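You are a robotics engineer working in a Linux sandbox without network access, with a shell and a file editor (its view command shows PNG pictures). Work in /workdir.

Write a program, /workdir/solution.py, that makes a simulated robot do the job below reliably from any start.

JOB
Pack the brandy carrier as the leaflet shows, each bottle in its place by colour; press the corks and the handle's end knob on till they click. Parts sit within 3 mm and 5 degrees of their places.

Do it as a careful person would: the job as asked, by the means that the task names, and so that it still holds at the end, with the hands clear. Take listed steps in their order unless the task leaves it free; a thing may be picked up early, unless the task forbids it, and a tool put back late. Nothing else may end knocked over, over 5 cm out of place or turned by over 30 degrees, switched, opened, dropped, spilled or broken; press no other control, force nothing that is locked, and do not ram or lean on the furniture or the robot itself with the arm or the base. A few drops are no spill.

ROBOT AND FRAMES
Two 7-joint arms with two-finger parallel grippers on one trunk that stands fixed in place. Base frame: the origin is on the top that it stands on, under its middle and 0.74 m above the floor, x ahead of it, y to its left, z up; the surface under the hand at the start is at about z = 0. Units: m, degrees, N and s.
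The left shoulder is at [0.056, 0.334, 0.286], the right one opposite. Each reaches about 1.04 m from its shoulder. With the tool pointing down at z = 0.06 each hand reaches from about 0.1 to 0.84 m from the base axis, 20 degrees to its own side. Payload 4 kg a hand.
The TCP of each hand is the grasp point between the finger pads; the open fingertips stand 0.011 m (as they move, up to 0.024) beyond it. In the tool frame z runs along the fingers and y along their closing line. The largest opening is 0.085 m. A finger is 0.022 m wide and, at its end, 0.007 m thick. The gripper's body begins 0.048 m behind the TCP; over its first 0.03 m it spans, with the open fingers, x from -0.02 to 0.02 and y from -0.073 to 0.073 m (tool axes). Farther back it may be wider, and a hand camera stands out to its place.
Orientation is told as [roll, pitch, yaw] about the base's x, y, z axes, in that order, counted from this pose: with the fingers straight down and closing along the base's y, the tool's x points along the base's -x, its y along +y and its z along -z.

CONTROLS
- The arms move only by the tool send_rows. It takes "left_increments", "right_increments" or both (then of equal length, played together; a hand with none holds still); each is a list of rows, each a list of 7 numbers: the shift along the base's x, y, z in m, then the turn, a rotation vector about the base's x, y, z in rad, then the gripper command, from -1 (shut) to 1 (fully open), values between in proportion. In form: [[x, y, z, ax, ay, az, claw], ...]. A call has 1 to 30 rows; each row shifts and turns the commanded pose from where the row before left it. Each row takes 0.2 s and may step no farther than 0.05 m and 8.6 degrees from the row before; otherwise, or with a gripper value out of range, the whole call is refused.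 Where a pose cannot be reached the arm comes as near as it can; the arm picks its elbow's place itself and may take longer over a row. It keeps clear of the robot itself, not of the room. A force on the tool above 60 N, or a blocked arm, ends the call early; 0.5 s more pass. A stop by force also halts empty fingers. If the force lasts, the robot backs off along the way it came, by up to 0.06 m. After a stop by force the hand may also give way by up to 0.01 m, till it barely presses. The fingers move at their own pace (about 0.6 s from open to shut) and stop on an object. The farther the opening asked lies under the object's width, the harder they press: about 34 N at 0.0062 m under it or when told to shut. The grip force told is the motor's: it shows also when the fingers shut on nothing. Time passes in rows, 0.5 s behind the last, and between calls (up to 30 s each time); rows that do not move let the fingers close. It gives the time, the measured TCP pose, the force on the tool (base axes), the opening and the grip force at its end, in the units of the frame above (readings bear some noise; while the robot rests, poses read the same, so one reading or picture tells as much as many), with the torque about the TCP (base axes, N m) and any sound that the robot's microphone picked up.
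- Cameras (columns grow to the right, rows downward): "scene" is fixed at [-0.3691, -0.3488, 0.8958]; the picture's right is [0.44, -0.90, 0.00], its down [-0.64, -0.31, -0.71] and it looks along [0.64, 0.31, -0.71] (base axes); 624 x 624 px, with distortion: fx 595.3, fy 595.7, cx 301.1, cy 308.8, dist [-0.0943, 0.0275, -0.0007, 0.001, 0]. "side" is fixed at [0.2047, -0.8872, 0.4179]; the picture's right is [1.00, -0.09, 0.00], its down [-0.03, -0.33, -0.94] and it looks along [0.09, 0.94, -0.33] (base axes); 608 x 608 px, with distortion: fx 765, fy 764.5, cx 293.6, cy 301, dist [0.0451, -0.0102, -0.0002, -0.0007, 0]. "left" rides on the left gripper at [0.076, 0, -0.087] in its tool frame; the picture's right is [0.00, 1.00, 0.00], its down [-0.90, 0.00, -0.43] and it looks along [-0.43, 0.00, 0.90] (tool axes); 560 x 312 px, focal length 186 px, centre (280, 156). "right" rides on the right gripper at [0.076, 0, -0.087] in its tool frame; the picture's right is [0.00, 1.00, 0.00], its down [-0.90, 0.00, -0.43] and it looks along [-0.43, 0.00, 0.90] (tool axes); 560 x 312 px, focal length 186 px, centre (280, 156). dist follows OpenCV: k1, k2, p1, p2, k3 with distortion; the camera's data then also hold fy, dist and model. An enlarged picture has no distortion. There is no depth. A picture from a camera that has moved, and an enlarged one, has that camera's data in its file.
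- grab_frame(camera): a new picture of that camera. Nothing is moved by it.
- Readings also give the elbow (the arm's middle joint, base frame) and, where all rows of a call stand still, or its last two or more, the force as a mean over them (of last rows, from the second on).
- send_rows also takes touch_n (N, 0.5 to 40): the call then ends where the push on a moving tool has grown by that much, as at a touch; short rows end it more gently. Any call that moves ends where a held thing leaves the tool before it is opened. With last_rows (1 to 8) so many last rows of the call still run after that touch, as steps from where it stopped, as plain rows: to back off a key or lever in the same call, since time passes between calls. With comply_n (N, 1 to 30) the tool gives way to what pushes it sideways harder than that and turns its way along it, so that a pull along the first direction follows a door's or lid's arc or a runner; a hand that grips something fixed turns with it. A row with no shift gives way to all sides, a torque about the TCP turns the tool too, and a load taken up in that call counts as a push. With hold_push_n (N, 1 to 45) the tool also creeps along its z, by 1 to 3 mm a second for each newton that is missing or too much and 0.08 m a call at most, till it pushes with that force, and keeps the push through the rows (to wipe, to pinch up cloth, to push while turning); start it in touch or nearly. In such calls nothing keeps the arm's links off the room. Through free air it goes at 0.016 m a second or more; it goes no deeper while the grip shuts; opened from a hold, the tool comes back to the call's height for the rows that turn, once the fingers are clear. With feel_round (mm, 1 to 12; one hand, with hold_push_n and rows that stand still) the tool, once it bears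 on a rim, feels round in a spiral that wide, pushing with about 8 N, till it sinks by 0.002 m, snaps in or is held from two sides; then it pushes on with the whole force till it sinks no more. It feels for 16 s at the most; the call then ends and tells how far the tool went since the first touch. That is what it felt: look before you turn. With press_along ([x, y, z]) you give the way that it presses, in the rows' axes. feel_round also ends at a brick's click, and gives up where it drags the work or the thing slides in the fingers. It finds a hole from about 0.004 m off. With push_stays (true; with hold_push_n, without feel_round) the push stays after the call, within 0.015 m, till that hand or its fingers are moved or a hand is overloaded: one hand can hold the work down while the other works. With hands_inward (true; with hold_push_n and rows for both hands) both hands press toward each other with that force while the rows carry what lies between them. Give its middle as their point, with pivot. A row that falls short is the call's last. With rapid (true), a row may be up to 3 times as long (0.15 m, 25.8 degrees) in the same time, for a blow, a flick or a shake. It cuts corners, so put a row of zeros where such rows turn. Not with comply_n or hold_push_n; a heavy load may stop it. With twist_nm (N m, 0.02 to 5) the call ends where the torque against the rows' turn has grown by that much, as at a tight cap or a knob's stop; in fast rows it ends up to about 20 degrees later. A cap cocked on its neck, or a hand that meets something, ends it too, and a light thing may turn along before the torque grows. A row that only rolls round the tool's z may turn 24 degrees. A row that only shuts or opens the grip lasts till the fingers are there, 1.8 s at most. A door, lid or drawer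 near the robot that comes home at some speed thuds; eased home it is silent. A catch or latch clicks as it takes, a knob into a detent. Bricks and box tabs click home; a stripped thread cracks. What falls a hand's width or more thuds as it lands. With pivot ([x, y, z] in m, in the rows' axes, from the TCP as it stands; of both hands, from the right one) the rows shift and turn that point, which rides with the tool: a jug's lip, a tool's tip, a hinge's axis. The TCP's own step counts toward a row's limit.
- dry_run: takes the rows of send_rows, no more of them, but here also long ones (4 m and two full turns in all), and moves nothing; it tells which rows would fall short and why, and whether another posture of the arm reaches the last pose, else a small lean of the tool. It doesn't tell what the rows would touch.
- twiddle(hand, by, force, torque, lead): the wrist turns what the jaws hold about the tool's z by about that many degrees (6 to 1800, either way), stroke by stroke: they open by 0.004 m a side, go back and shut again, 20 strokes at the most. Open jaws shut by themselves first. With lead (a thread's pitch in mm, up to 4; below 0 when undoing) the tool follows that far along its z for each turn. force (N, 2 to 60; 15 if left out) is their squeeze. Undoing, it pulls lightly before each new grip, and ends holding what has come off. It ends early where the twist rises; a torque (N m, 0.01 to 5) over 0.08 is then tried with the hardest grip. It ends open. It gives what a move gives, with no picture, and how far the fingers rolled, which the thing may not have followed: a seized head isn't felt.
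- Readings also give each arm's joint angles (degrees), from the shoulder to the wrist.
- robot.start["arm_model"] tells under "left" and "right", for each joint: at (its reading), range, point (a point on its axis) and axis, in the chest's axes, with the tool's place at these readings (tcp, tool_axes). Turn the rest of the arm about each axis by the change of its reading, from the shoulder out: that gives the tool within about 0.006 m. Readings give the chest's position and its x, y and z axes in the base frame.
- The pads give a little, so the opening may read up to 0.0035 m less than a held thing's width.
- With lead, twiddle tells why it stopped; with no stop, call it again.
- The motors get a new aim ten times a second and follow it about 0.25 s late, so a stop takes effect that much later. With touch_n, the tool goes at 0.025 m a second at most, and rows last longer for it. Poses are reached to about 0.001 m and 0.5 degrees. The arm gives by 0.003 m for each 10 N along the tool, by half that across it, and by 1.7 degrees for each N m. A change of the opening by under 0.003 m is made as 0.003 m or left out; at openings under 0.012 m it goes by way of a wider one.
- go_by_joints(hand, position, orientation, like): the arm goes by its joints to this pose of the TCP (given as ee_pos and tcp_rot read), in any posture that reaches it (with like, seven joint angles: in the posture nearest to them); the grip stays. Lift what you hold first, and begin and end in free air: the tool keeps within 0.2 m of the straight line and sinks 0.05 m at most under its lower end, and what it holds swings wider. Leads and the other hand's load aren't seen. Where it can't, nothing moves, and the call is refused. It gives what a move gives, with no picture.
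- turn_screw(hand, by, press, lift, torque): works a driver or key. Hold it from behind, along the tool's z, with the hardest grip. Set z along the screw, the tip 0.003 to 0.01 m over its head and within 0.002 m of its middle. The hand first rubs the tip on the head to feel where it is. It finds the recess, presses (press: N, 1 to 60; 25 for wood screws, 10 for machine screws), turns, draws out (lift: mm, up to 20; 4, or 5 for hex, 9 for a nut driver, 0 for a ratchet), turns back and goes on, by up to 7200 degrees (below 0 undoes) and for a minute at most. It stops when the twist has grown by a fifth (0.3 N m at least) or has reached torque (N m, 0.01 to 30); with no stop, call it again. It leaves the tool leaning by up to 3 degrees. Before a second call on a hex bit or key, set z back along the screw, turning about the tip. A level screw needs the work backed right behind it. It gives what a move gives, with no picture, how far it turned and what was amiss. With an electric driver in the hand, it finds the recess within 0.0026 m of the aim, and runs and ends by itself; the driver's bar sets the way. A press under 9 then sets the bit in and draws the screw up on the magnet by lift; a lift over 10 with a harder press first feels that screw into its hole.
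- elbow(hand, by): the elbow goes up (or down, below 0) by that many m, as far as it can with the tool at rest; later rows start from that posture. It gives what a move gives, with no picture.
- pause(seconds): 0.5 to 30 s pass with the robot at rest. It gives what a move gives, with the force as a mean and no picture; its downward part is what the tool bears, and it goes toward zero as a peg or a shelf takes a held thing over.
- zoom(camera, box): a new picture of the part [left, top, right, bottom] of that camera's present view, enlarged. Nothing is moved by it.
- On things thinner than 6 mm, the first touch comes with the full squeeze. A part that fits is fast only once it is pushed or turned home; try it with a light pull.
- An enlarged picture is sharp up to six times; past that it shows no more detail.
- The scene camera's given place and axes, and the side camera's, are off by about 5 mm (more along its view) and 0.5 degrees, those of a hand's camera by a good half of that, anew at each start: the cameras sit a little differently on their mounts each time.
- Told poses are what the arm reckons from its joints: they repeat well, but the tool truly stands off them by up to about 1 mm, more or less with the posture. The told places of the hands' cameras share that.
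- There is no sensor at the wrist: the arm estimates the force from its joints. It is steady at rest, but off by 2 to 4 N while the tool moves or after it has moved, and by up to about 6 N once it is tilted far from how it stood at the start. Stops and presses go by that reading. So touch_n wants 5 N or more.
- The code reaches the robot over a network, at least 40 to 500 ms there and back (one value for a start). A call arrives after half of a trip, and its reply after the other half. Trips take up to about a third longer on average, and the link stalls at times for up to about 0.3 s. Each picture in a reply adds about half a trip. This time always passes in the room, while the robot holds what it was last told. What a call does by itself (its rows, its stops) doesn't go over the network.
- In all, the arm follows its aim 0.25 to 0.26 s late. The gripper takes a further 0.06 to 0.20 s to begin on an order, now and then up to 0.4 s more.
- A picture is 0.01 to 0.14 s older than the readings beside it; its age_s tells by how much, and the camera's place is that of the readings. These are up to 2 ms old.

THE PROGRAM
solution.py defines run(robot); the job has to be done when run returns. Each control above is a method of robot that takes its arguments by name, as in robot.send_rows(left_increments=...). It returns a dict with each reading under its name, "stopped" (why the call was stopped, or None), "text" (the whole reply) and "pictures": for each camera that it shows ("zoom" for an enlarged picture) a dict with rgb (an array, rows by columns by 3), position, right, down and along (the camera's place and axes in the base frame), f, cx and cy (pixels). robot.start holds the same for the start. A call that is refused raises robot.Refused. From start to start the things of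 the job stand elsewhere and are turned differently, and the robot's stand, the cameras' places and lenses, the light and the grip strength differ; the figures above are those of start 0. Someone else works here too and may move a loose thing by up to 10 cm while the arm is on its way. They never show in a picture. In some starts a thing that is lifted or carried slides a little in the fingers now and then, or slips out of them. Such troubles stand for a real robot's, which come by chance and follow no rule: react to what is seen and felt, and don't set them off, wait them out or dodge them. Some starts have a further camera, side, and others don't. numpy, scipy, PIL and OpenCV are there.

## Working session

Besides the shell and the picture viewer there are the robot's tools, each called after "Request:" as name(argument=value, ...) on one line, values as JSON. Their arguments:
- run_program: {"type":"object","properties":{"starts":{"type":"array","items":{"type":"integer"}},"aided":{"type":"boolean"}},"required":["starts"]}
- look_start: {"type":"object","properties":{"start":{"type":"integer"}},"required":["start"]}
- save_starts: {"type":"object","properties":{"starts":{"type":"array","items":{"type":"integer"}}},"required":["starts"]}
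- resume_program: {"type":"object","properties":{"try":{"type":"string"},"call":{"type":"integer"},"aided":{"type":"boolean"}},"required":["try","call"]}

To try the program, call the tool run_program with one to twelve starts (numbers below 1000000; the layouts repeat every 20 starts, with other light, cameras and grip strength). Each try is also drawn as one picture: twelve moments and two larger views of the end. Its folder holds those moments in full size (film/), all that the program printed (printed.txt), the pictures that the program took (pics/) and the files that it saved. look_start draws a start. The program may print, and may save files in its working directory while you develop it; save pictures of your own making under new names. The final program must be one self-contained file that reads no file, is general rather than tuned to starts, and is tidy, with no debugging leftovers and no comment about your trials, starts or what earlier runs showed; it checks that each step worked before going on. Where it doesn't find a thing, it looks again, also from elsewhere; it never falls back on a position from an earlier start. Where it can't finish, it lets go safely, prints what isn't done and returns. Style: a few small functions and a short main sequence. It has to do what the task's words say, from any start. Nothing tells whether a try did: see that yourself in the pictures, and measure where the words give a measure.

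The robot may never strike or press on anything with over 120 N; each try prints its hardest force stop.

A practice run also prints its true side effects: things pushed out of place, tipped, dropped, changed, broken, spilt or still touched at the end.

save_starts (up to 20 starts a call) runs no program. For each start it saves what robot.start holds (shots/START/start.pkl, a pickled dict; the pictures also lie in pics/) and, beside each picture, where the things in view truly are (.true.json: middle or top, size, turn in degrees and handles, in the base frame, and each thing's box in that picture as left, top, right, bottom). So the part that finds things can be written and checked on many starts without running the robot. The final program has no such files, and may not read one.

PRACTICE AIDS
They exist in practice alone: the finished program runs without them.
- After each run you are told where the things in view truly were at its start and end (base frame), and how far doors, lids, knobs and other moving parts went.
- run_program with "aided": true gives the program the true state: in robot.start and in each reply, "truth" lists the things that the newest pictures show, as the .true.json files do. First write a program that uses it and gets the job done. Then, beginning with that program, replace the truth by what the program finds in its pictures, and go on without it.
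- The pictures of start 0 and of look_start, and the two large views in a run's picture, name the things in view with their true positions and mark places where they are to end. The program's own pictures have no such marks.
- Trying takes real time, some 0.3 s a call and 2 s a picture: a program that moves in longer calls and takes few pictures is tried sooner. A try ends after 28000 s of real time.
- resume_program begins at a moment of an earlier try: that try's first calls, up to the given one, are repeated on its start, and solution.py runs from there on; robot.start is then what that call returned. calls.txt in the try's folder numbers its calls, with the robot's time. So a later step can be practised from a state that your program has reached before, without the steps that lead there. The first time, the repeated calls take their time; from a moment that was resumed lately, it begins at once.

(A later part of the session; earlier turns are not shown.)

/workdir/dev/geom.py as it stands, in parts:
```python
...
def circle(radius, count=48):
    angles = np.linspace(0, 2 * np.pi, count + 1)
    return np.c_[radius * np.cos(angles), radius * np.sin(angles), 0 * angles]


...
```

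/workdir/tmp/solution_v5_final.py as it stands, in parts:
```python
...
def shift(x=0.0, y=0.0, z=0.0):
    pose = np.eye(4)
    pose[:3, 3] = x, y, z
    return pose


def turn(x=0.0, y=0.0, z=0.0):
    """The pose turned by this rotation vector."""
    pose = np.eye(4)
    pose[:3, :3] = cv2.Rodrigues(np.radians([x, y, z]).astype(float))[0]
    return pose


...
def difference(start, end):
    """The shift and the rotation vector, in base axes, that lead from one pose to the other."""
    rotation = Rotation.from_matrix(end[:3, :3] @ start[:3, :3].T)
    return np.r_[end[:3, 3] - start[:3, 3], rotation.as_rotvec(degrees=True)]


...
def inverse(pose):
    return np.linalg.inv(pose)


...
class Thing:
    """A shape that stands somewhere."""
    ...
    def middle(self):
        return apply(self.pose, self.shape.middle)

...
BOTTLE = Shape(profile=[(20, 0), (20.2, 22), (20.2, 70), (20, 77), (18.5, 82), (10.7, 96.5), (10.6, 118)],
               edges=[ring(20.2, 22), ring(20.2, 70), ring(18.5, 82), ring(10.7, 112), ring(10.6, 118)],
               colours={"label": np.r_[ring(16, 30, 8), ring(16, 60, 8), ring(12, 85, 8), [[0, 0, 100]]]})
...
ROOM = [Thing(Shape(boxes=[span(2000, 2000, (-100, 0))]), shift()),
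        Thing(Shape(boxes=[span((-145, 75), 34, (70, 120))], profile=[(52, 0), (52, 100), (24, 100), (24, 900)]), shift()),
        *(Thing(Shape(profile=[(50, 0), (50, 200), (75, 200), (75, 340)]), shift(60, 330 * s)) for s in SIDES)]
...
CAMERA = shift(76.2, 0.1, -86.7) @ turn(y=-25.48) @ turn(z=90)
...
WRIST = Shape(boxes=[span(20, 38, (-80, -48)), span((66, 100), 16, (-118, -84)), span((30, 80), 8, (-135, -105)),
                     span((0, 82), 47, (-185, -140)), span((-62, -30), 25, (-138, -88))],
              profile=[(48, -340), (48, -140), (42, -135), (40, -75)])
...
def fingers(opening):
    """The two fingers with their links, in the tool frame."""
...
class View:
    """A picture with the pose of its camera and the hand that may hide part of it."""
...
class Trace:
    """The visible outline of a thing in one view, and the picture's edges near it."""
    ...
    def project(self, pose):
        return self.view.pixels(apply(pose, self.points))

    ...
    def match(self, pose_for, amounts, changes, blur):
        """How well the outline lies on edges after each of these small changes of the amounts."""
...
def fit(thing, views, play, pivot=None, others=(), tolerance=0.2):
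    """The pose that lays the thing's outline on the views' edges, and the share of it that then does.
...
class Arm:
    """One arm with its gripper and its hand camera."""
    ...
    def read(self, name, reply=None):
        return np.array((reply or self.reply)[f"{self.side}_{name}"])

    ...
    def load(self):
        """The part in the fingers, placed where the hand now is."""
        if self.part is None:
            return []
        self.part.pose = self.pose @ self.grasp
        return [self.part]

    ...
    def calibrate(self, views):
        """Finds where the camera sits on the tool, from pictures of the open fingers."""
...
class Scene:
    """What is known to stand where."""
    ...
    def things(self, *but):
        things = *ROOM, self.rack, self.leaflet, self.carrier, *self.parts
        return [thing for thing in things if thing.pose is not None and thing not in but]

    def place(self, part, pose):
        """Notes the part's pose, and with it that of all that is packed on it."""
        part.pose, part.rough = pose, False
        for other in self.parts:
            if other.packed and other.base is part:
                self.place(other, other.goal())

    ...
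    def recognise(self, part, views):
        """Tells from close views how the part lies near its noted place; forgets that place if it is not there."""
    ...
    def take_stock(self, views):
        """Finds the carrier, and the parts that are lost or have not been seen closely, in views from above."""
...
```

View /workdir/tmp/m.jpg

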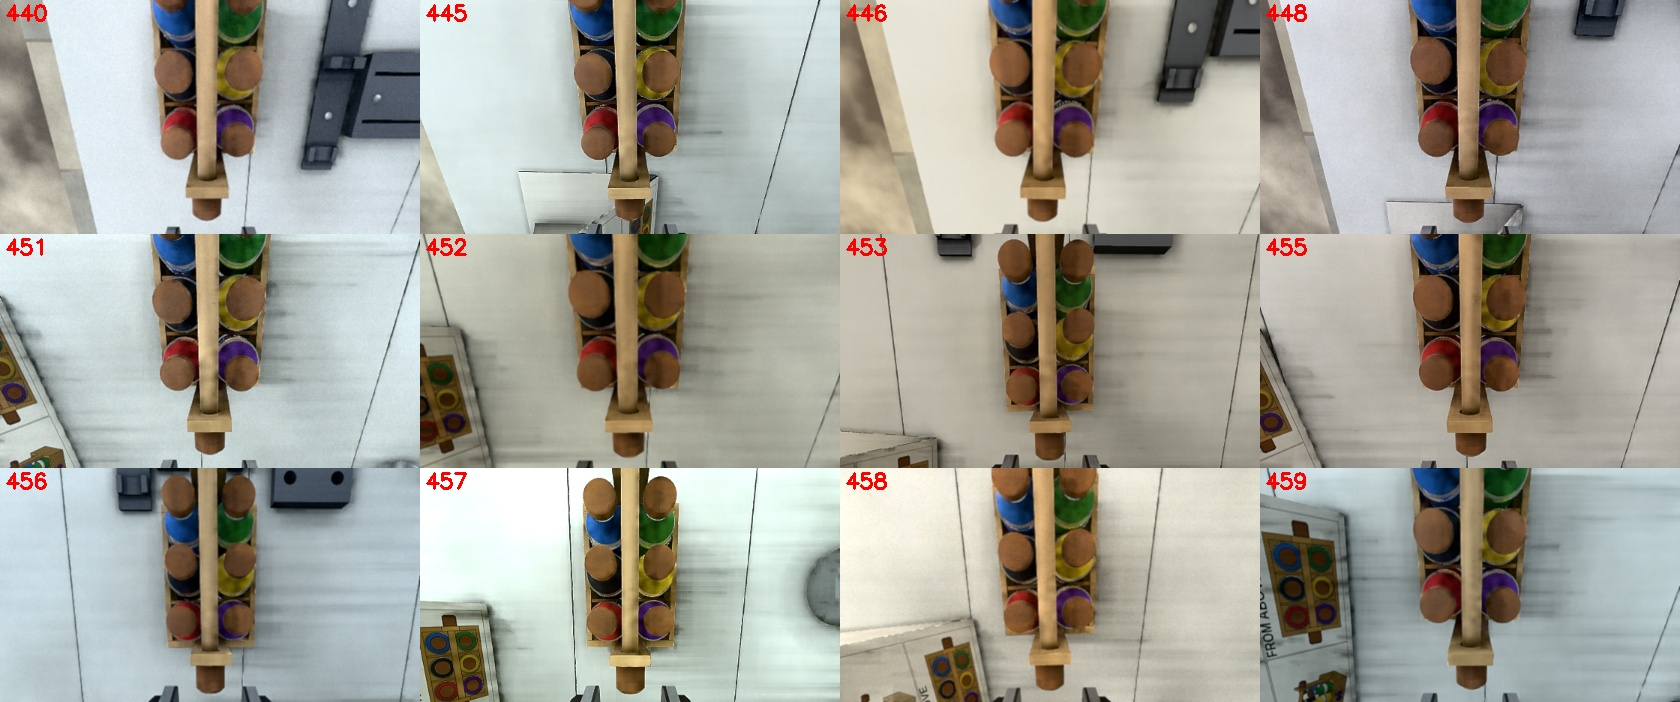

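```bash
cd /workdir && cat runs/021_start440/printed.txt; ls runs/021_start440/pics | sed -n 1,140p | tr '\n' ' '; sed -n 1,5p runs/021_start440/calls.txt; cat dev/hooks.py
```

```text
Trouble: the red bottle is not where it was
Trouble: the red bottle is not where it was
Trouble: the red bottle is not where it was
Trouble: the red bottle is not where it was
000_left.json 000_left.png 000_right.json 000_right.png 000_scene.json 000_scene.png 000_side.json 000_side.png 008_zoom.json 008_zoom.png 011_zoom.json 011_zoom.png 015_zoom.json 015_zoom.png 018_zoom.json 018_zoom.png 021_right.json 021_right.png 024_right.json 024_right.png 028_right.json 028_right.png 031_right.json 031_right.png 036_left.json 036_left.png 039_left.json 039_left.png 042_left.json 042_left.png 045_left.json 045_left.png 049_zoom.json 049_zoom.png 056_zoom.json 056_zoom.png 062_zoom.json 062_zoom.png 067_zoom.json 067_zoom.png 070_zoom.json 070_zoom.png 075_zoom.json 075_zoom.png 076_zoom.json 076_zoom.png 080_zoom.json 080_zoom.png 081_zoom.json 081_zoom.png 088_zoom.json 088_zoom.png 089_zoom.json 089_zoom.png 093_zoom.json 093_zoom.png 097_zoom.json 097_zoom.png 098_zoom.json 098_zoom.png 102_zoom.json 102_zoom.png 103_zoom.json 103_zoom.png 110_zoom.json 110_zoom.png 111_zoom.json 111_zoom.png 117_zoom.json 117_zoom.png 130_zoom.json 130_zoom.png 132_zoom.json 132_zoom.png 134_zoom.json 134_zoom.png 139_right.json 139_right.png 141_right.json 141_right.png 143_right.json 143_right.png 146_right.json 146_right.png 149_left.json 149_left.png 151_left.json 151_left.png 154_left.json 154_left.png 156_left.json 156_left.png 161_zoom.json 161_zoom.png 174_zoom.json 174_zoom.png 176_zoom.json 176_zoom.png 178_zoom.json 178_zoom.png 182_right.json 182_right.png 184_right.json 184_right.png 187_right.json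 187_right.png 190_right.json 190_right.png 194_left.json 194_left.png 196_left.json 196_left.png 200_left.json 200_left.png 202_left.json 202_left.png 207_zoom.json 207_zoom.png 220_zoom.json 220_zoom.png 222_zoom.json 222_zoom.png 224_zoom.json 224_zoom.png 228_right.json 228_right.png 230_right.json 230_right.png 232_right.json 232_right.png 234_right.json 234_right.png 238_left.json 238_left.png 241_left.json 241_left.png 244_left.json 244_left.png 246_left.json 246_left.png 1 1.2 s send_rows
2 9.6 s go_by_joints
3 10.8 s send_rows
4 18.7 s go_by_joints
5 19.5 s send_rows


# ================================================================ dev hooks
import time as _time, pickle as _pickle, os as _os
np.set_printoptions(precision=2, suppress=True, linewidth=220)
_N = [0, 0]
def _log(*a):
    with open("log.txt", "a") as f: print(*a, file=f)
def _p(pose):
    return f"{pose[:3,3].round(1)} h{bearing(pose[:2,1])+90:.1f} t{bearing([-pose[2,2],pose[2,0]]):.1f}"
def _pv(views):
    return [(cv2.imencode(".png", v.rgb)[1], v.pose, v.focal, v.centre, [(h.shape.boxes[0][0][1], h.pose) for h in v.hand[:1]]) for v in views]
_JOB = []
_ji = Job.__init__
def _jinit(self, robot):
    _ji(self, robot); _JOB[:] = [self]
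Job.__init__ = _jinit
_follow = Arm.follow
def _f(self, poses, step=35, **o):
    why = _follow(self, poses, step, **o); r = self.reply
    extra = [l for l in r["text"].splitlines() if not l.startswith(("left_", "right_", "time", "chest", "left joints", "right joints", "head", "stopped in"))]
    short = why[:16] + why[why.find("):") + 1:][:40] if why else ""
    post = self.posture(self.pose); ag = o.get("against")
    _log(f"  {r['time']:.1f} {self.side[0]} n{len(poses)} { {k: v for k, v in o.items() if k != 'against'} or ''} -> {_p(self.pose)} err{difference(poses[-1], self.pose).round(1)} F{self.read('force').round(0)} w{self.opening:.1f} g{self.read('grip_force'):.0f} e{length(post[0]-1000*self.read('elbow')) if post else -1:.0f}",
         f"AG {_p(ag.pose)} F{ag.read('force').round(0)}" if ag else "", short, " | ".join(extra)[:260])
    return why
Arm.follow = _f
_fit = fit
_QUIET = [False]
def _show(thing, views, pose, others, n):
    ims = []
    for v in views:
        im = cv2.resize(v.rgb, None, fx=2, fy=2, interpolation=cv2.INTER_CUBIC)
        tr = Trace(v, Thing(thing.shape, pose), others)
        for x, y in (tr.project(pose) + 0.5) * 2 - 0.5: cv2.circle(im, (int(x * 16), int(y * 16)), 14, (0, 255, 255), -1, cv2.LINE_AA, 4)
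        ims.append(im)
    cv2.imwrite(f"fit{n:03d}.jpg", np.vstack(ims)[..., ::-1])
def _dump(name, thing, start, pose, share, play, pivot, others, views):
    _pickle.dump(dict(name=name, start=start, pose=pose, share=share, play=play, pivot=pivot,
        others=[(getattr(o, "name", None), o.pose) for o in others if hasattr(o, "name")], views=_pv(views)), open(f"fit{_N[0]:03d}.pkl", "wb"))
def fit(thing, views, play, pivot=None, others=(), tolerance=0.2):
    t = _time.process_time(); pose, share = _fit(thing, views, play, pivot, others, tolerance)
    if _QUIET[0]:
        _QUIET.append((pose, share)); return pose, share
    pv = thing.pose if pivot is None else pivot
    d = inverse(pv) @ pose @ inverse(thing.pose) @ pv
    _N[0] += 1; name = getattr(thing, "name", "hand")
    _log(f"  fit{_N[0]} {name} share {share:.2f} d{difference(shift(), d)} at {pose[:3,3]} yaw {bearing(pose[:,0]):.1f} cpu {_time.process_time()-t:.1f}")
    return pose, share
_refit = Scene.refit
def _rf(self, part, views, *plays, pivot=None, least=0.4):
    start = part.pose; others = [Thing(o.shape, o.pose) for o in self.things(part, ROOM[0])]
    for a, b in zip(others, self.things(part, ROOM[0])):
        if hasattr(b, "name"): a.name = b.name
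    ok = _refit(self, part, views, *plays, pivot=pivot, least=least)
    if len(views) <= 2: _show(part, views, part.pose, others, _N[0])
    _dump(part.name, part, start, part.pose, ok, plays, pivot, others, views)
    return ok
Scene.refit = _rf
_recognise = Scene.recognise
def _rc(self, part, views):
    start = part.pose; _QUIET[:] = [True]; t = _time.process_time()
    _recognise(self, part, views)
    fits = sorted(_QUIET[1:], key=lambda f: -f[1]); _QUIET[:] = [False]; _N[0] += 1
    _log(f"  fit{_N[0]} recognise {part.name}", [(round(float(s), 2), round(np.degrees(np.arccos(np.clip(p[2, 2], -1, 1)))), round(bearing(p[:, 2])), p[:3, 3].round().tolist()) for p, s in fits[:4]], f"cpu {_time.process_time()-t:.0f}")
    _log("  -> ", self.dbg if hasattr(self, "dbg") else "", None if part.pose is None else (part.middle().round(), "z", part.pose[:3, 2].round(2), "y", part.pose[:3, 1].round(2)))
    _show(part, views, fits[0][0] if part.pose is None else part.pose, self.things(part, ROOM[0]), _N[0])
    _dump(part.name, part, start, fits[0][0], fits[0][1], None, None, self.things(part, ROOM[0]), views)
Scene.recognise = _rc
def _wrapm(cls, name):
    f = getattr(cls, name)
    def g(self, *a, **k):
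        t = _time.process_time()
        _log(f"{name}", *[getattr(x, "name", getattr(x, "side", "")) for x in a])
        if name == "take_stock":
            _N[1] += 1
            _pickle.dump(dict(views=_pv(a[0]), parts=[(p.name, p.pose, p.packed) for p in [self.carrier] + self.parts], fixed=[self.rack.pose, self.leaflet.pose]), open(f"survey{_N[1]:02d}.pkl", "wb"))
        if name == "move_to":
            _N[1] += 1; sc = _JOB[0].scene
            _pickle.dump(dict(part=self.part.name, goal=a[0], parts=[(p.name, p.pose, p.packed) for p in [sc.carrier] + sc.parts], fixed=[sc.rack.pose, sc.leaflet.pose], mishaps=[x.mishaps for x in self.arms]), open(f"plan{_N[1]:02d}.pkl", "wb"))
        try: r = f(self, *a, **k)
        except Trouble as e:
            _log(f"TROUBLE in {name}: {e}"); raise
        if name == "move_to" and r: _log(f"  plan{_N[1]} {r.arm.side} pick {_p(self.part.pose @ r.hold.pose)} put {_p(r.goal @ r.spin @ r.hold.pose)} c{r.cost:.1f} cpu {_time.process_time()-t:.1f}")
        if name == "take_stock": _log(f"  stock{_N[1]}", [(p.name, p.pose[:2, 3].round().tolist(), round(np.degrees(np.arccos(np.clip(p.pose[2, 2], -1, 1))))) for p in self.things() if hasattr(p, "name")])
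        return r
    setattr(cls, name, g)
for _n in ("get_ready", "look_round", "find_front", "examine", "check", "take", "release", "set_up_carrier", "insert", "advance", "poise", "press", "pack", "let_go", "set_down", "recover", "fetch", "drag"):
    if hasattr(Job, _n): _wrapm(Job, _n)
_wrapm(Scene, "take_stock"); _wrapm(Planner, "move_to"); _wrapm(Arm, "unwind")
_re = Arm.raise_elbow
def _r(self):
    t = self.reply["time"]; _re(self)
    if self.reply["time"] != t:
        post = self.posture(self.pose); _log(f"  {self.reply['time']:.1f} elbow {self.side} -> e{length(post[0]-1000*self.read('elbow')) if post else -1:.0f} {_p(self.pose)}", self.reply["text"].splitlines()[0][:100], self.reply["stopped"])
Arm.raise_elbow = _r
```

View /workdir/runs/021_start440/film.png

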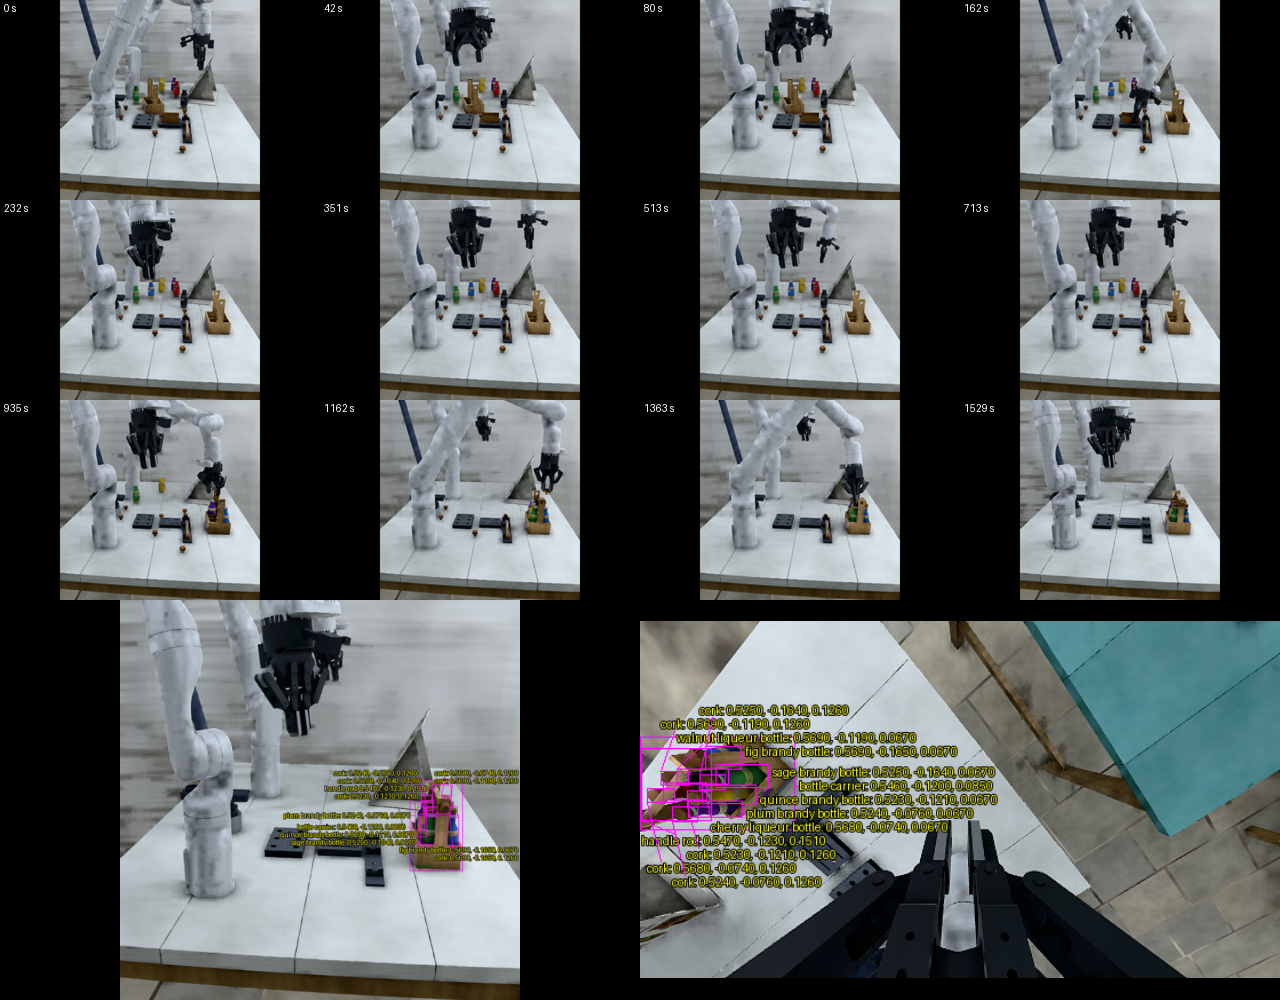

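```bash
cd /workdir && cat tmp/mont.py; P=runs/021_start440/pics; ls $P | grep zoom.png | sed -n 22,40p | tr '\n' ' '; python3 tmp/mont.py tmp/m.jpg 4 420 $P/117_zoom.png $P/130_zoom.png $P/132_zoom.png $P/134_zoom.png $P/161_zoom.png $P/174_zoom.png $P/176_zoom.png $P/178_zoom.png $P/207_zoom.png $P/220_zoom.png $P/222_zoom.png $P/224_zoom.png; cat $P/117_zoom.json
```

```text
import sys
from PIL import Image
# usage: mont.py out cols width files...
out,cols,w=sys.argv[1],int(sys.argv[2]),int(sys.argv[3]); fs=sys.argv[4:]
ims=[Image.open(f).convert('RGB') for f in fs]
ims=[i.resize((w,int(i.height*w/i.width)),Image.LANCZOS) for i in ims]
rows=[ims[i:i+cols] for i in range(0,len(ims),cols)]
W=Image.new('RGB',(w*cols,sum(max(i.height for i in r) for r in rows)))
y=0
for r in rows:
    for k,i in enumerate(r): W.paste(i,(k*w,y))
    y+=max(i.height for i in r)
W.save(out)
111_zoom.png 117_zoom.png 130_zoom.png 132_zoom.png 134_zoom.png 161_zoom.png 174_zoom.png 176_zoom.png 178_zoom.png 207_zoom.png 220_zoom.png 222_zoom.png 224_zoom.png 251_zoom.png 263_zoom.png 266_zoom.png 268_zoom.png 291_zoom.png 297_zoom.png {"position": [0.3438, 0.4092, 0.267], "right": [1.0, -0.002, 0.001], "down": [-0.0021, -0.964, 0.2656], "along": [0.0003, -0.2656, -0.964], "f": 700.1, "cx": 280.0, "cy": 139.1, "age_s": 0.026}
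```

View /workdir/tmp/m.jpg

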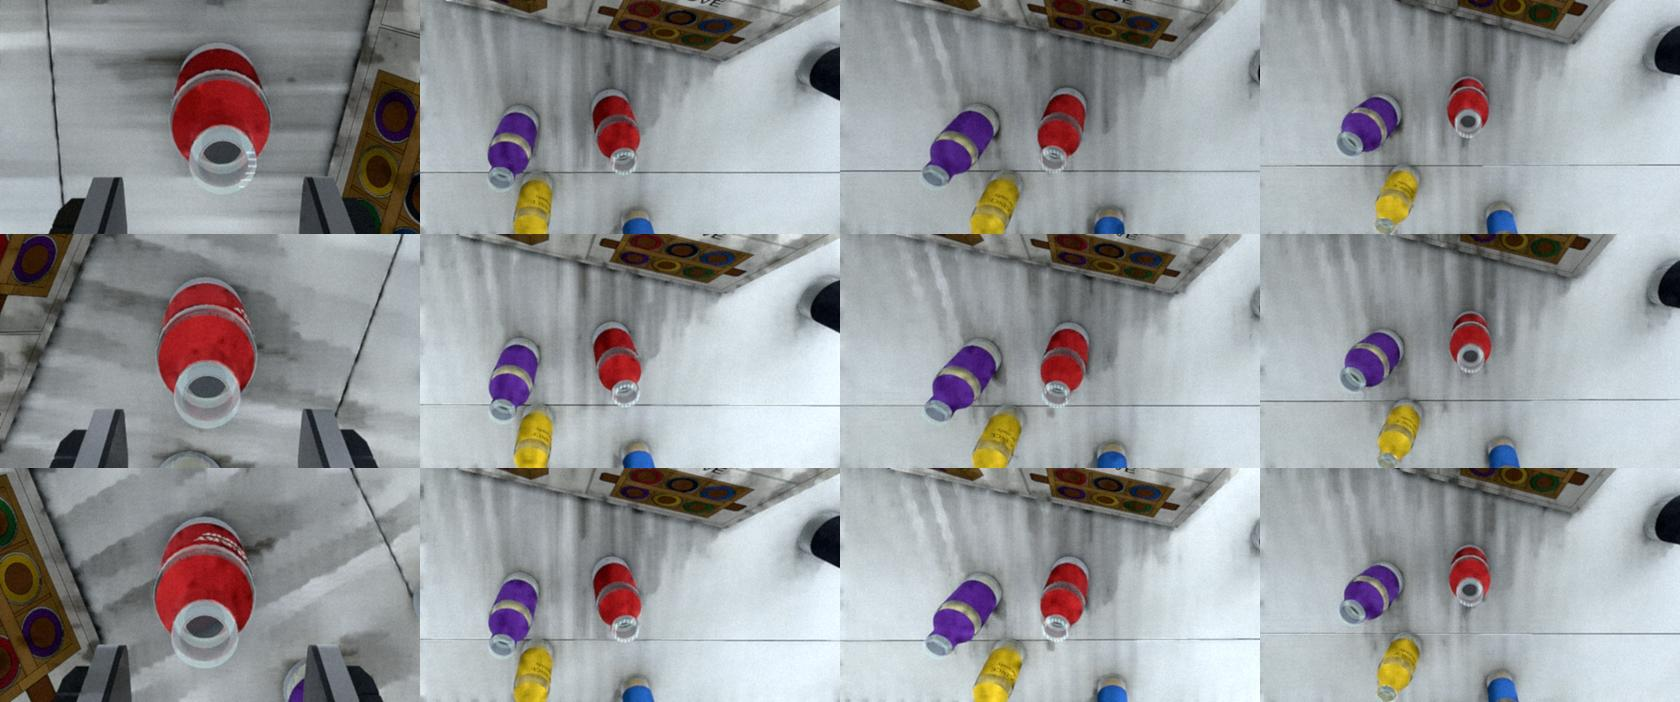

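```bash
cd /workdir && export OMP_NUM_THREADS=1 OPENBLAS_NUM_THREADS=1 && cat > dev/offline.py <<'EOF'
"""Helpers: views from a run's pics/ folder."""
import json, glob, sys, types
import numpy as np, cv2
src = "".join(open(f).read() for f in sorted(glob.glob("/workdir/src/p*.py")))
exec(src)
np.set_printoptions(precision=2, suppress=True, linewidth=200)
def pic(run, n):
    f = glob.glob(f"/workdir/runs/{run}/pics/{n:03d}_*.json")[0]
    d = json.load(open(f)); d["rgb"] = cv2.imread(f[:-4] + "png")[..., ::-1].copy(); return d
def told(p, lift=0):
    t = shift(*1000 * np.array(p["position"]) + [0, 0, lift])
    t[:3, :3] = Rotation.from_matrix(np.c_[p["right"], p["down"], p["along"]]).as_matrix()
    return t @ inverse(CAMERA)
def view(run, n, camera, opening=85, lift=0):
    p = pic(run, n); tool = told(p, lift)
    return View(p, tool @ camera, [Thing(fingers(opening), tool), Thing(WRIST, tool)])
def calib(run, ns):
    a = types.SimpleNamespace(); share = Arm.calibrate(a, [view(run, n, CAMERA) for n in ns]); return a.camera, share
def show(thing, views, others=()):
    ims = []
    for v in views:
        im = cv2.resize(v.rgb, None, fx=2, fy=2, interpolation=cv2.INTER_CUBIC)
        tr = Trace(v, thing, others)
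        for x, y in (tr.project(thing.pose) + 0.5) * 2 - 0.5: cv2.circle(im, (int(x * 16), int(y * 16)), 14, (0, 255, 255), -1, cv2.LINE_AA, 4)
        ims.append(im)
    return np.vstack(ims)[..., ::-1]
EOF
cat > tmp/t440.py <<'EOF'
exec(open("/workdir/dev/offline.py").read())
run = "021_start440"
cam, s = calib(run, [8, 11]); print("left", s, difference(CAMERA, cam))
cam2, s = calib(run, [15, 18]); print("right", s, difference(CAMERA, cam2))
ims=[]
for n in 117, 161, 207, 251, 291, 297:
    v = view(run, n, cam, 45)
    for play in (9, 9, 1, 0, 0, 3), (9, 9, 4, 0, 0, 3), (9, 9, 8, 0, 0, 3):
        th = Thing(BOTTLE, shift(347, 353, 0))
        pose, share = fit(th, [v], np.array(play), shift(*th.middle()))
        print(n, play, round(share, 2), pose[:3, 3])
        if n in (117,161) and play[2] in (1, 8): ims.append(show(Thing(BOTTLE, pose), [v]))
cv2.imwrite("/workdir/tmp/m.jpg", np.vstack([np.hstack(ims[:2]), np.hstack(ims[2:])]))
EOF
python3 tmp/t440.py
```

```text
left 0.8905109489051095 [ 6.47 -0.87 -1.2   0.06 -0.8  -0.02]
right 0.9197080291970803 [ 0.31  0.64  0.64  0.33 -0.43 -0.09]
117 (9, 9, 1, 0, 0, 3) 0.66 [346.88 351.53  -1.17]
117 (9, 9, 4, 0, 0, 3) 0.72 [346.86 351.03  -2.6 ]
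117 (9, 9, 8, 0, 0, 3) 0.73 [346.85 350.93  -2.85]
161 (9, 9, 1, 0, 0, 3) 0.68 [346.98 354.95  -1.17]
161 (9, 9, 4, 0, 0, 3) 0.75 [346.88 355.36  -2.32]
161 (9, 9, 8, 0, 0, 3) 0.75 [346.87 355.39  -2.38]
207 (9, 9, 1, 0, 0, 3) 0.69 [348.26 354.61  -1.14]
207 (9, 9, 4, 0, 0, 3) 0.71 [348.45 354.98  -2.46]
207 (9, 9, 8, 0, 0, 3) 0.73 [348.48 355.02  -2.58]
251 (9, 9, 1, 0, 0, 3) 0.7 [348.22 351.93  -1.09]
251 (9, 9, 4, 0, 0, 3) 0.73 [348.52 351.67  -2.26]
251 (9, 9, 8, 0, 0, 3) 0.72 [348.58 351.63  -2.43]
291 (9, 9, 1, 0, 0, 3) 0.69 [345.82 352.41  -1.22]
291 (9, 9, 4, 0, 0, 3) 0.75 [345.51 352.12  -2.4 ]
291 (9, 9, 8, 0, 0, 3) 0.74 [345.45 352.07  -2.56]
297 (9, 9, 1, 0, 0, 3) 0 [347. 353.   0.]
297 (9, 9, 4, 0, 0, 3) 0 [347. 353.   0.]
297 (9, 9, 8, 0, 0, 3) 0 [347. 353.   0.]
```

View /workdir/tmp/m.jpg

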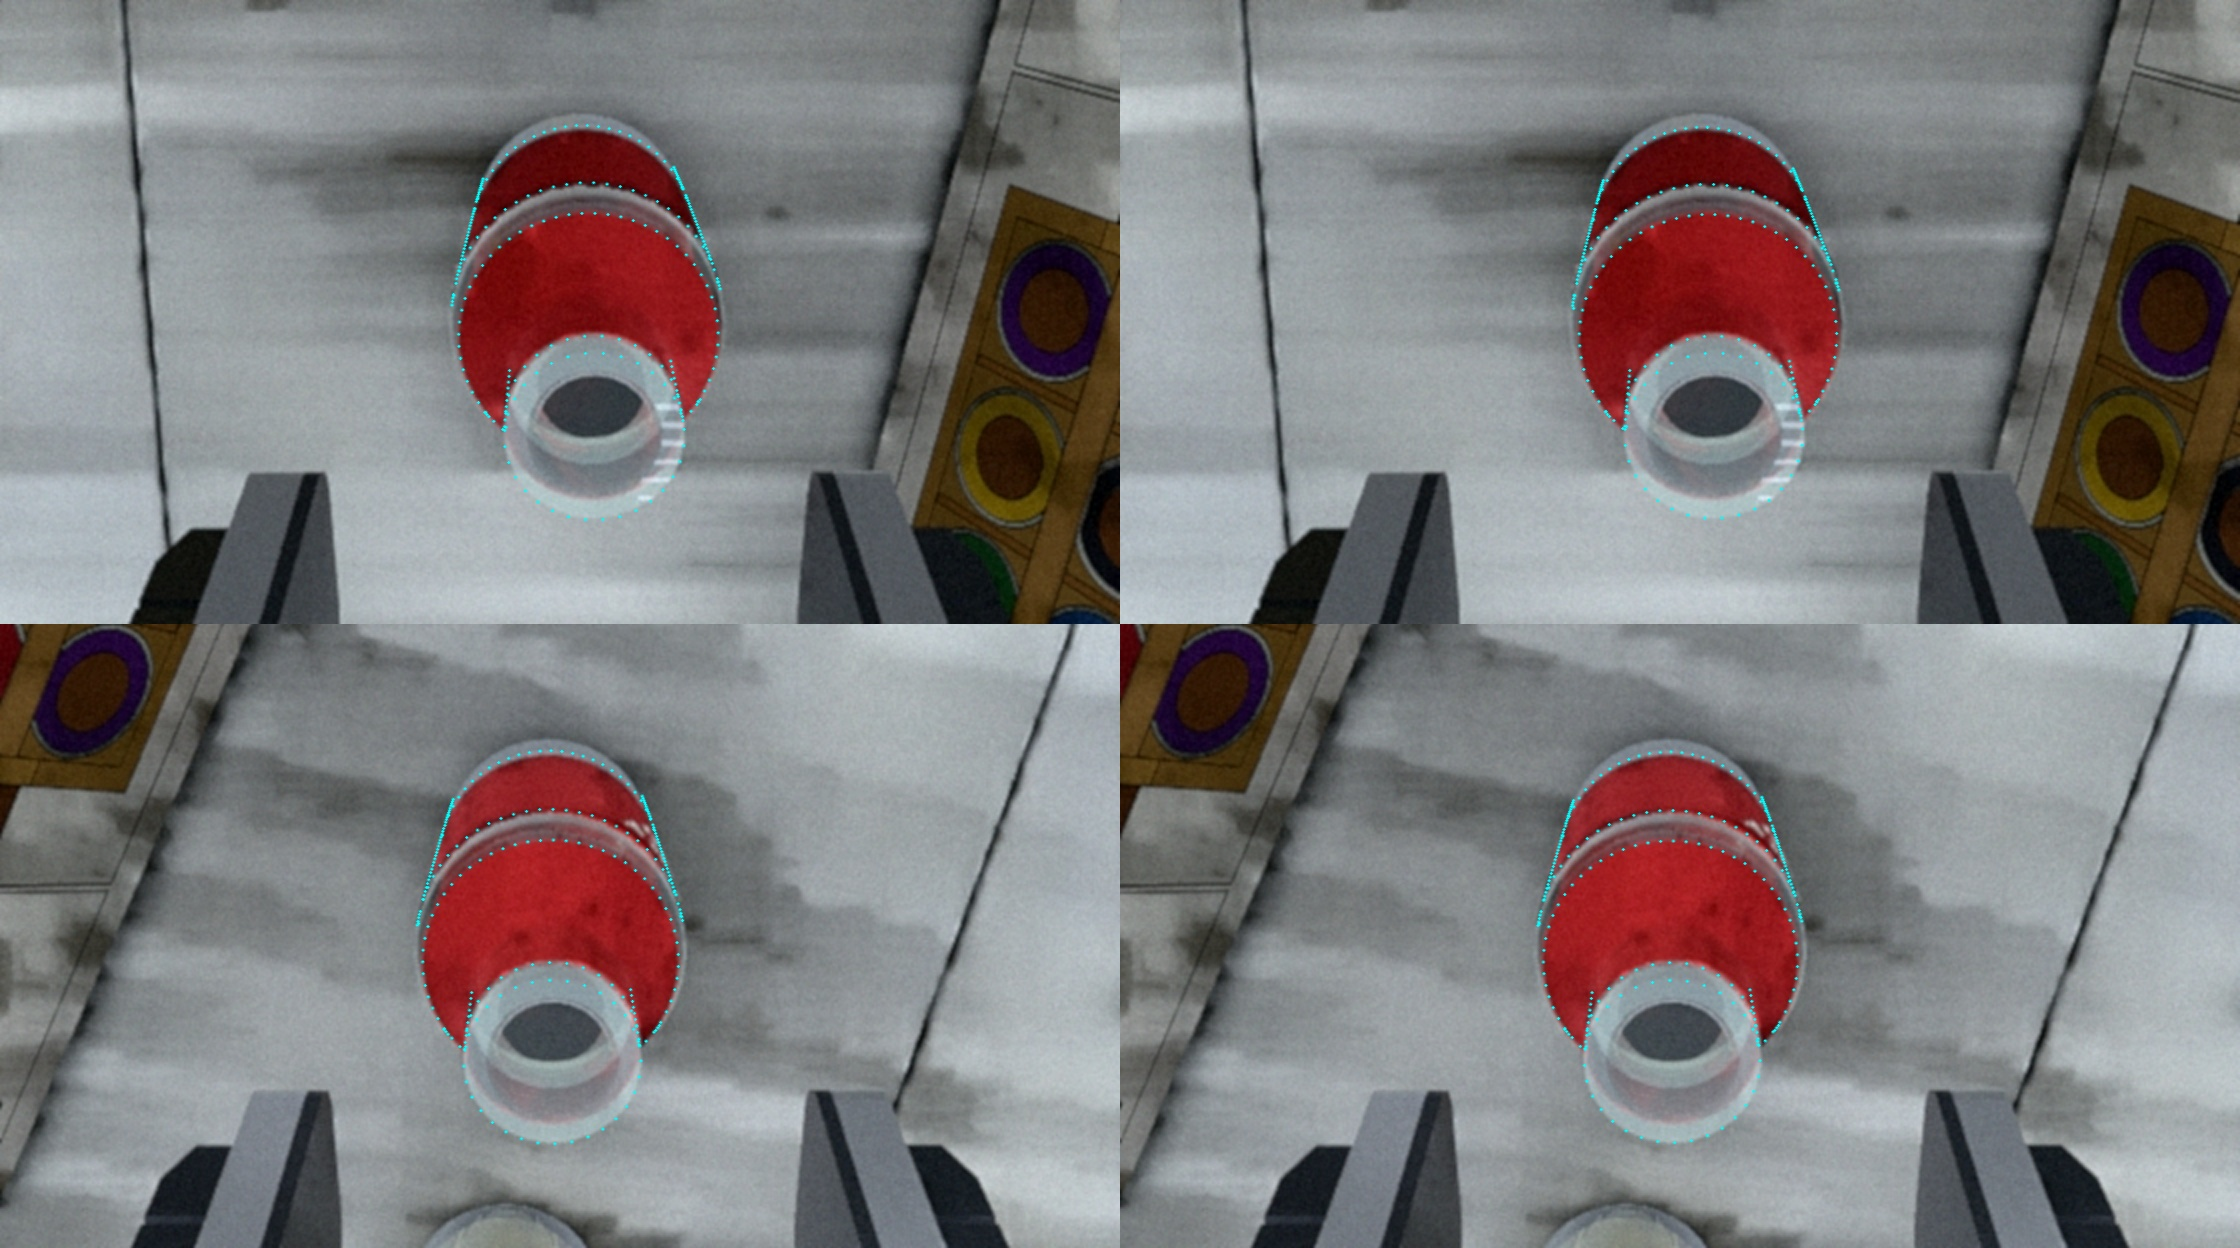

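```bash
cd /workdir && export OMP_NUM_THREADS=1 OPENBLAS_NUM_THREADS=1 && cat > tmp/t440.py <<'EOF'
exec(open("/workdir/dev/offline.py").read())
run = "021_start440"
cam, s = calib(run, [8, 11]); cam2, s = calib(run, [15, 18])
for lift in 0, 2:
  sc = Scene()
  vs = [view(run, n, cam2) for n in (21, 24, 28, 31)] + [view(run, n, cam) for n in (36, 39, 42, 45)]
  sc.take_stock(vs)
  sc.place(sc.carrier, shift(546, -120) @ turn(z=-90))
  red = sc.parts[2]; print("rough", red.pose[:3, 3])
  for ns, n in ((130, 132, 134), 161), ((174, 176, 178), 207), ((220, 222, 224), 251), ((263, 266, 268), 291):
    sc.recognise(red, [view(run, k, cam, lift=lift) for k in ns])
    print(ns, None if red.pose is None else (red.pose[:3, 3], red.pose[:3, 2]))
    v = view(run, n, cam, 45, lift)
    pose, share = fit(red, [v], np.array((9, 9, 1, 0, 0, 3)), shift(*red.middle()), sc.things(red, ROOM[0])); print("   take", share, pose[:3, 3])
EOF
python3 tmp/t440.py
```

```text
rough [344. 352.   0.]
(130, 132, 134) (array([343.05, 353.69,   0.42]), array([ 0.02, -0.  ,  1.  ]))
   take 0.452755905511811 [345.48 354.87  -0.11]
(174, 176, 178) (array([342.95, 353.29,   0.42]), array([0.02, 0.  , 1.  ]))
   take 0.45098039215686275 [346.5  353.99  -0.09]
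(220, 222, 224) (array([343.09, 353.5 ,   0.41]), array([0.02, 0.  , 1.  ]))
   take 0.49609375 [346.35 352.11  -0.32]
(263, 266, 268) (array([343.12, 353.68,   0.4 ]), array([0.02, 0.  , 1.  ]))
   take 0.6047430830039525 [344.34 352.33  -0.1 ]
rough [344. 352.   0.]
(130, 132, 134) (array([343.01, 353.66,   0.39]), array([ 0.02, -0.  ,  1.  ]))
   take 0.5058823529411764 [345.45 355.33   0.18]
(174, 176, 178) (array([342.93, 353.31,   0.4 ]), array([0.02, 0.  , 1.  ]))
   take 0.4666666666666667 [346.74 354.43   0.39]
(220, 222, 224) (array([343.09, 353.5 ,   0.41]), array([ 0.02, -0.  ,  1.  ]))
   take 0.5078125 [346.6  351.89   0.34]
(263, 266, 268) (array([343.1 , 353.68,   0.4 ]), array([0.02, 0.  , 1.  ]))
   take 0.616600790513834 [344.11 352.07   0.45]
```

```bash
cd /workdir && cat > dev/shares.py <<'EOF'
import glob, re, sys, collections, numpy as np
S = collections.defaultdict(list); bad = []
for r in sys.argv[1:]:
  for f in sorted(glob.glob(f"/workdir/runs/{r}_start*/log.txt")):
    ctx = None; L = open(f).read().splitlines()
    for i, l in enumerate(L):
        if not l.startswith(" ") and not l.startswith("TROUBLE"): ctx = l.split()[0]
        m = re.match(r"  fit(\d+) (.*) share ([\d.]+) d(\[.*?\])", l)
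        if m:
            kind = m[2].split()[-1]; s = float(m[3])
            fail = i + 1 < len(L) and L[i + 1].startswith("TROUBLE")
            S[ctx, kind].append(s)
            if fail: bad.append((f.split("/")[-2], ctx, m[1], m[2], s, m[4]))
for k, v in sorted(S.items(), key=str): print(k, len(v), np.percentile(v, [0, 1, 5, 25, 50, 95]).round(2))
for b in bad: print(*b)
EOF
python3 dev/shares.py 019 020 014
```

```text
('advance', 'bottle') 635 [0.53 0.57 0.63 0.74 0.82 0.9 ]
('advance', 'card') 146 [0.48 0.55 0.66 0.75 0.8  0.91]
('advance', 'carrier') 1474 [0.34 0.5  0.62 0.71 0.77 0.86]
('advance', 'cork') 426 [0.32 0.38 0.59 0.66 0.7  0.8 ]
('advance', 'knob') 82 [0.63 0.66 0.75 0.79 0.84 0.89]
('advance', 'rod') 298 [0.61 0.73 0.77 0.81 0.84 0.91]
('check', 'bottle') 210 [0.65 0.66 0.68 0.73 0.77 0.84]
('check', 'card') 71 [0.62 0.7  0.78 0.95 0.97 1.  ]
('check', 'carrier') 1720 [0.48 0.58 0.63 0.71 0.76 0.86]
('check', 'cork') 414 [0.62 0.67 0.74 0.8  0.83 0.9 ]
('check', 'knob') 66 [0.75 0.78 0.81 0.86 0.89 0.92]
('check', 'rod') 99 [0.78 0.82 0.84 0.87 0.89 0.92]
('find_front', 'carrier') 36 [0.58 0.59 0.62 0.77 0.84 0.89]
('insert', 'bottle') 634 [0.39 0.54 0.6  0.74 0.83 0.9 ]
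('insert', 'card') 144 [0.65 0.69 0.74 0.79 0.84 0.94]
('insert', 'carrier') 1142 [0.4  0.53 0.64 0.71 0.77 0.87]
('insert', 'cork') 424 [0.27 0.4  0.59 0.67 0.71 0.79]
('insert', 'knob') 68 [0.51 0.52 0.55 0.7  0.84 0.91]
('insert', 'rod') 84 [0.42 0.64 0.72 0.81 0.85 0.9 ]
('release', 'carrier') 72 [0.6  0.61 0.75 0.82 0.84 0.9 ]
('set_down', 'card') 2 [0.97 0.97 0.97 0.97 0.98 0.98]
('set_down', 'carrier') 48 [0.78 0.79 0.8  0.83 0.85 0.88]
('set_down', 'cork') 8 [0.54 0.54 0.55 0.62 0.68 0.73]
('set_down', 'rod') 4 [0.65 0.65 0.66 0.68 0.8  0.91]
('take', 'bottle') 214 [0.71 0.73 0.75 0.79 0.81 0.85]
('take', 'card') 75 [0.74 0.77 0.82 0.89 0.97 1.  ]
('take', 'carrier') 40 [0.11 0.11 0.12 0.82 0.85 0.9 ]
('take', 'cork') 244 [0.   0.09 0.3  0.87 0.91 0.99]
('take', 'knob') 33 [0.81 0.81 0.84 0.87 0.88 0.93]
('take', 'rod') 37 [0.64 0.69 0.81 0.92 0.94 0.95]
('take_stock', 'carrier') 90 [0.32 0.33 0.38 0.46 0.5  0.6 ]
('unwind', 'hand') 144 [0.84 0.84 0.85 0.86 0.86 0.97]
019_start400 take 122 red bottle's cork 0.12 [  9.55 -12.93  -0.04   0.     0.     0.03]
019_start400 take 211 green bottle's cork 0.22 [ 3.24 -6.14  0.2   0.    0.    0.01]
019_start402 take 176 yellow bottle's cork 0.0 [0. 0. 0. 0. 0. 0.]
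019_start412 take 159 purple bottle's cork 0.02 [ 4.36 -9.7  -0.07  0.    0.    0.03]
019_start412 take 220 yellow bottle's cork 0.47 [ 2.37 -2.54 -0.55  0.    0.    0.16]
019_start412 take 223 yellow bottle's cork 0.47 [ 2.1  -2.99 -0.6   0.    0.    0.17]
019_start412 take 226 yellow bottle's cork 0.19 [0.94 4.5  0.06 0.   0.   0.03]
019_start412 take 229 yellow bottle's cork 0.48 [ 7.69 -2.28 -0.41  0.    0.    0.17]
019_start412 take 232 yellow bottle's cork 0.37 [-3.23 -2.47 -0.19  0.    0.   -0.16]
019_start412 take 235 yellow bottle's cork 0.27 [-5.84 -2.37 -0.08  0.    0.    0.02]
019_start412 take 238 yellow bottle's cork 0.4 [ 2.31  0.96 -0.65  0.    0.    0.15]
019_start412 take 241 yellow bottle's cork 0.3 [ 4.99  0.3  -0.11  0.    0.   -0.02]
019_start412 take 244 yellow bottle's cork 0.24 [-5.67  5.52 -0.08  0.    0.    0.14]
019_start412 take 247 yellow bottle's cork 0.3 [-2.08 -2.78 -0.24  0.    0.    0.15]
019_start412 take 250 yellow bottle's cork 0.39 [ 1.24 -0.1  -0.15  0.    0.    0.08]
019_start412 take 253 yellow bottle's cork 0.27 [-2.35 -1.28 -0.35  0.    0.    0.11]
019_start415 take 204 green bottle's cork 0.41 [ 0.22 -0.28  0.01  0.    0.    0.08]
020_start422 take 7 carrier 0.12 [-0.34  1.95 -0.02  0.    0.    1.33]
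020_start430 take 180 yellow bottle's cork 0.06 [ 6.38 -8.13 -0.06  0.    0.    0.07]
020_start432 take 142 blue bottle's cork 0.42 [ 6.34 -4.22 -0.48  0.    0.   -0.12]
020_start436 take 193 green bottle's cork 0.27 [ 4.73  6.83 -0.21  0.    0.    0.11]
014_start101 advance 214 carrier 0.38 [ 2.52 -3.43  0.35  0.    0.    2.6 ]
014_start101 advance 223 carrier 0.4 [ 3.21 -3.33  0.54  0.    0.    2.63]
014_start107 take 195 green bottle's cork 0.33 [ 4.85 -4.33 -0.    0.    0.    0.1 ]
014_start108 take 7 carrier 0.26 [ 3.63  4.52  0.06  0.    0.   -0.04]
014_start110 take 195 green bottle's cork 0.17 [-5.22 -1.25 -0.04  0.    0.   -0.46]
014_start116 take 7 carrier 0.11 [-10.77  10.08   0.18   0.     0.     0.16]
014_start116 take 193 green bottle's cork 0.24 [ 5.49  7.37 -0.23  0.    0.    0.05]
014_start118 take 7 carrier 0.11 [ 0.19  9.89 -0.2   0.    0.    0.45]
```

```bash
cd /workdir && cat > dev/troubles.py <<'EOF'
"""Montage of the last picture before each recovery (a go_by_joints pair) and the pictures of the examine after it."""
import glob, sys, cv2, numpy as np
rows = []
for run in sys.argv[1:]:
    d = f"/workdir/runs/{run}"
    calls = [l.split() for l in open(d + "/calls.txt")]
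    joints = [int(c[0]) for c in calls if c[-1] == "go_by_joints"][2:-2:2]
    pics = sorted((int(f.split("/")[-1][:3]), f) for f in glob.glob(d + "/pics/*.png"))
    for j in joints:
        before = [p for p in pics if p[0] < j][-1:]; after = [p for p in pics if p[0] > j][:3]
        nxt = [p for p in pics if p[0] > j + 1 and "zoom" in p[1]]
        ims = []
        for n, f in before + after:
            im = cv2.resize(cv2.imread(f), (400, 223)); cv2.putText(im, f"{run[-3:]}:{n}", (5, 20), 0, .7, (0, 0, 255), 2); ims.append(im)
        rows.append(np.hstack(ims))
cv2.imwrite("/workdir/tmp/m.jpg", np.vstack(rows))
EOF
python3 dev/troubles.py 021_start448 021_start451 021_start452 021_start458
```

```text
(no output)
```

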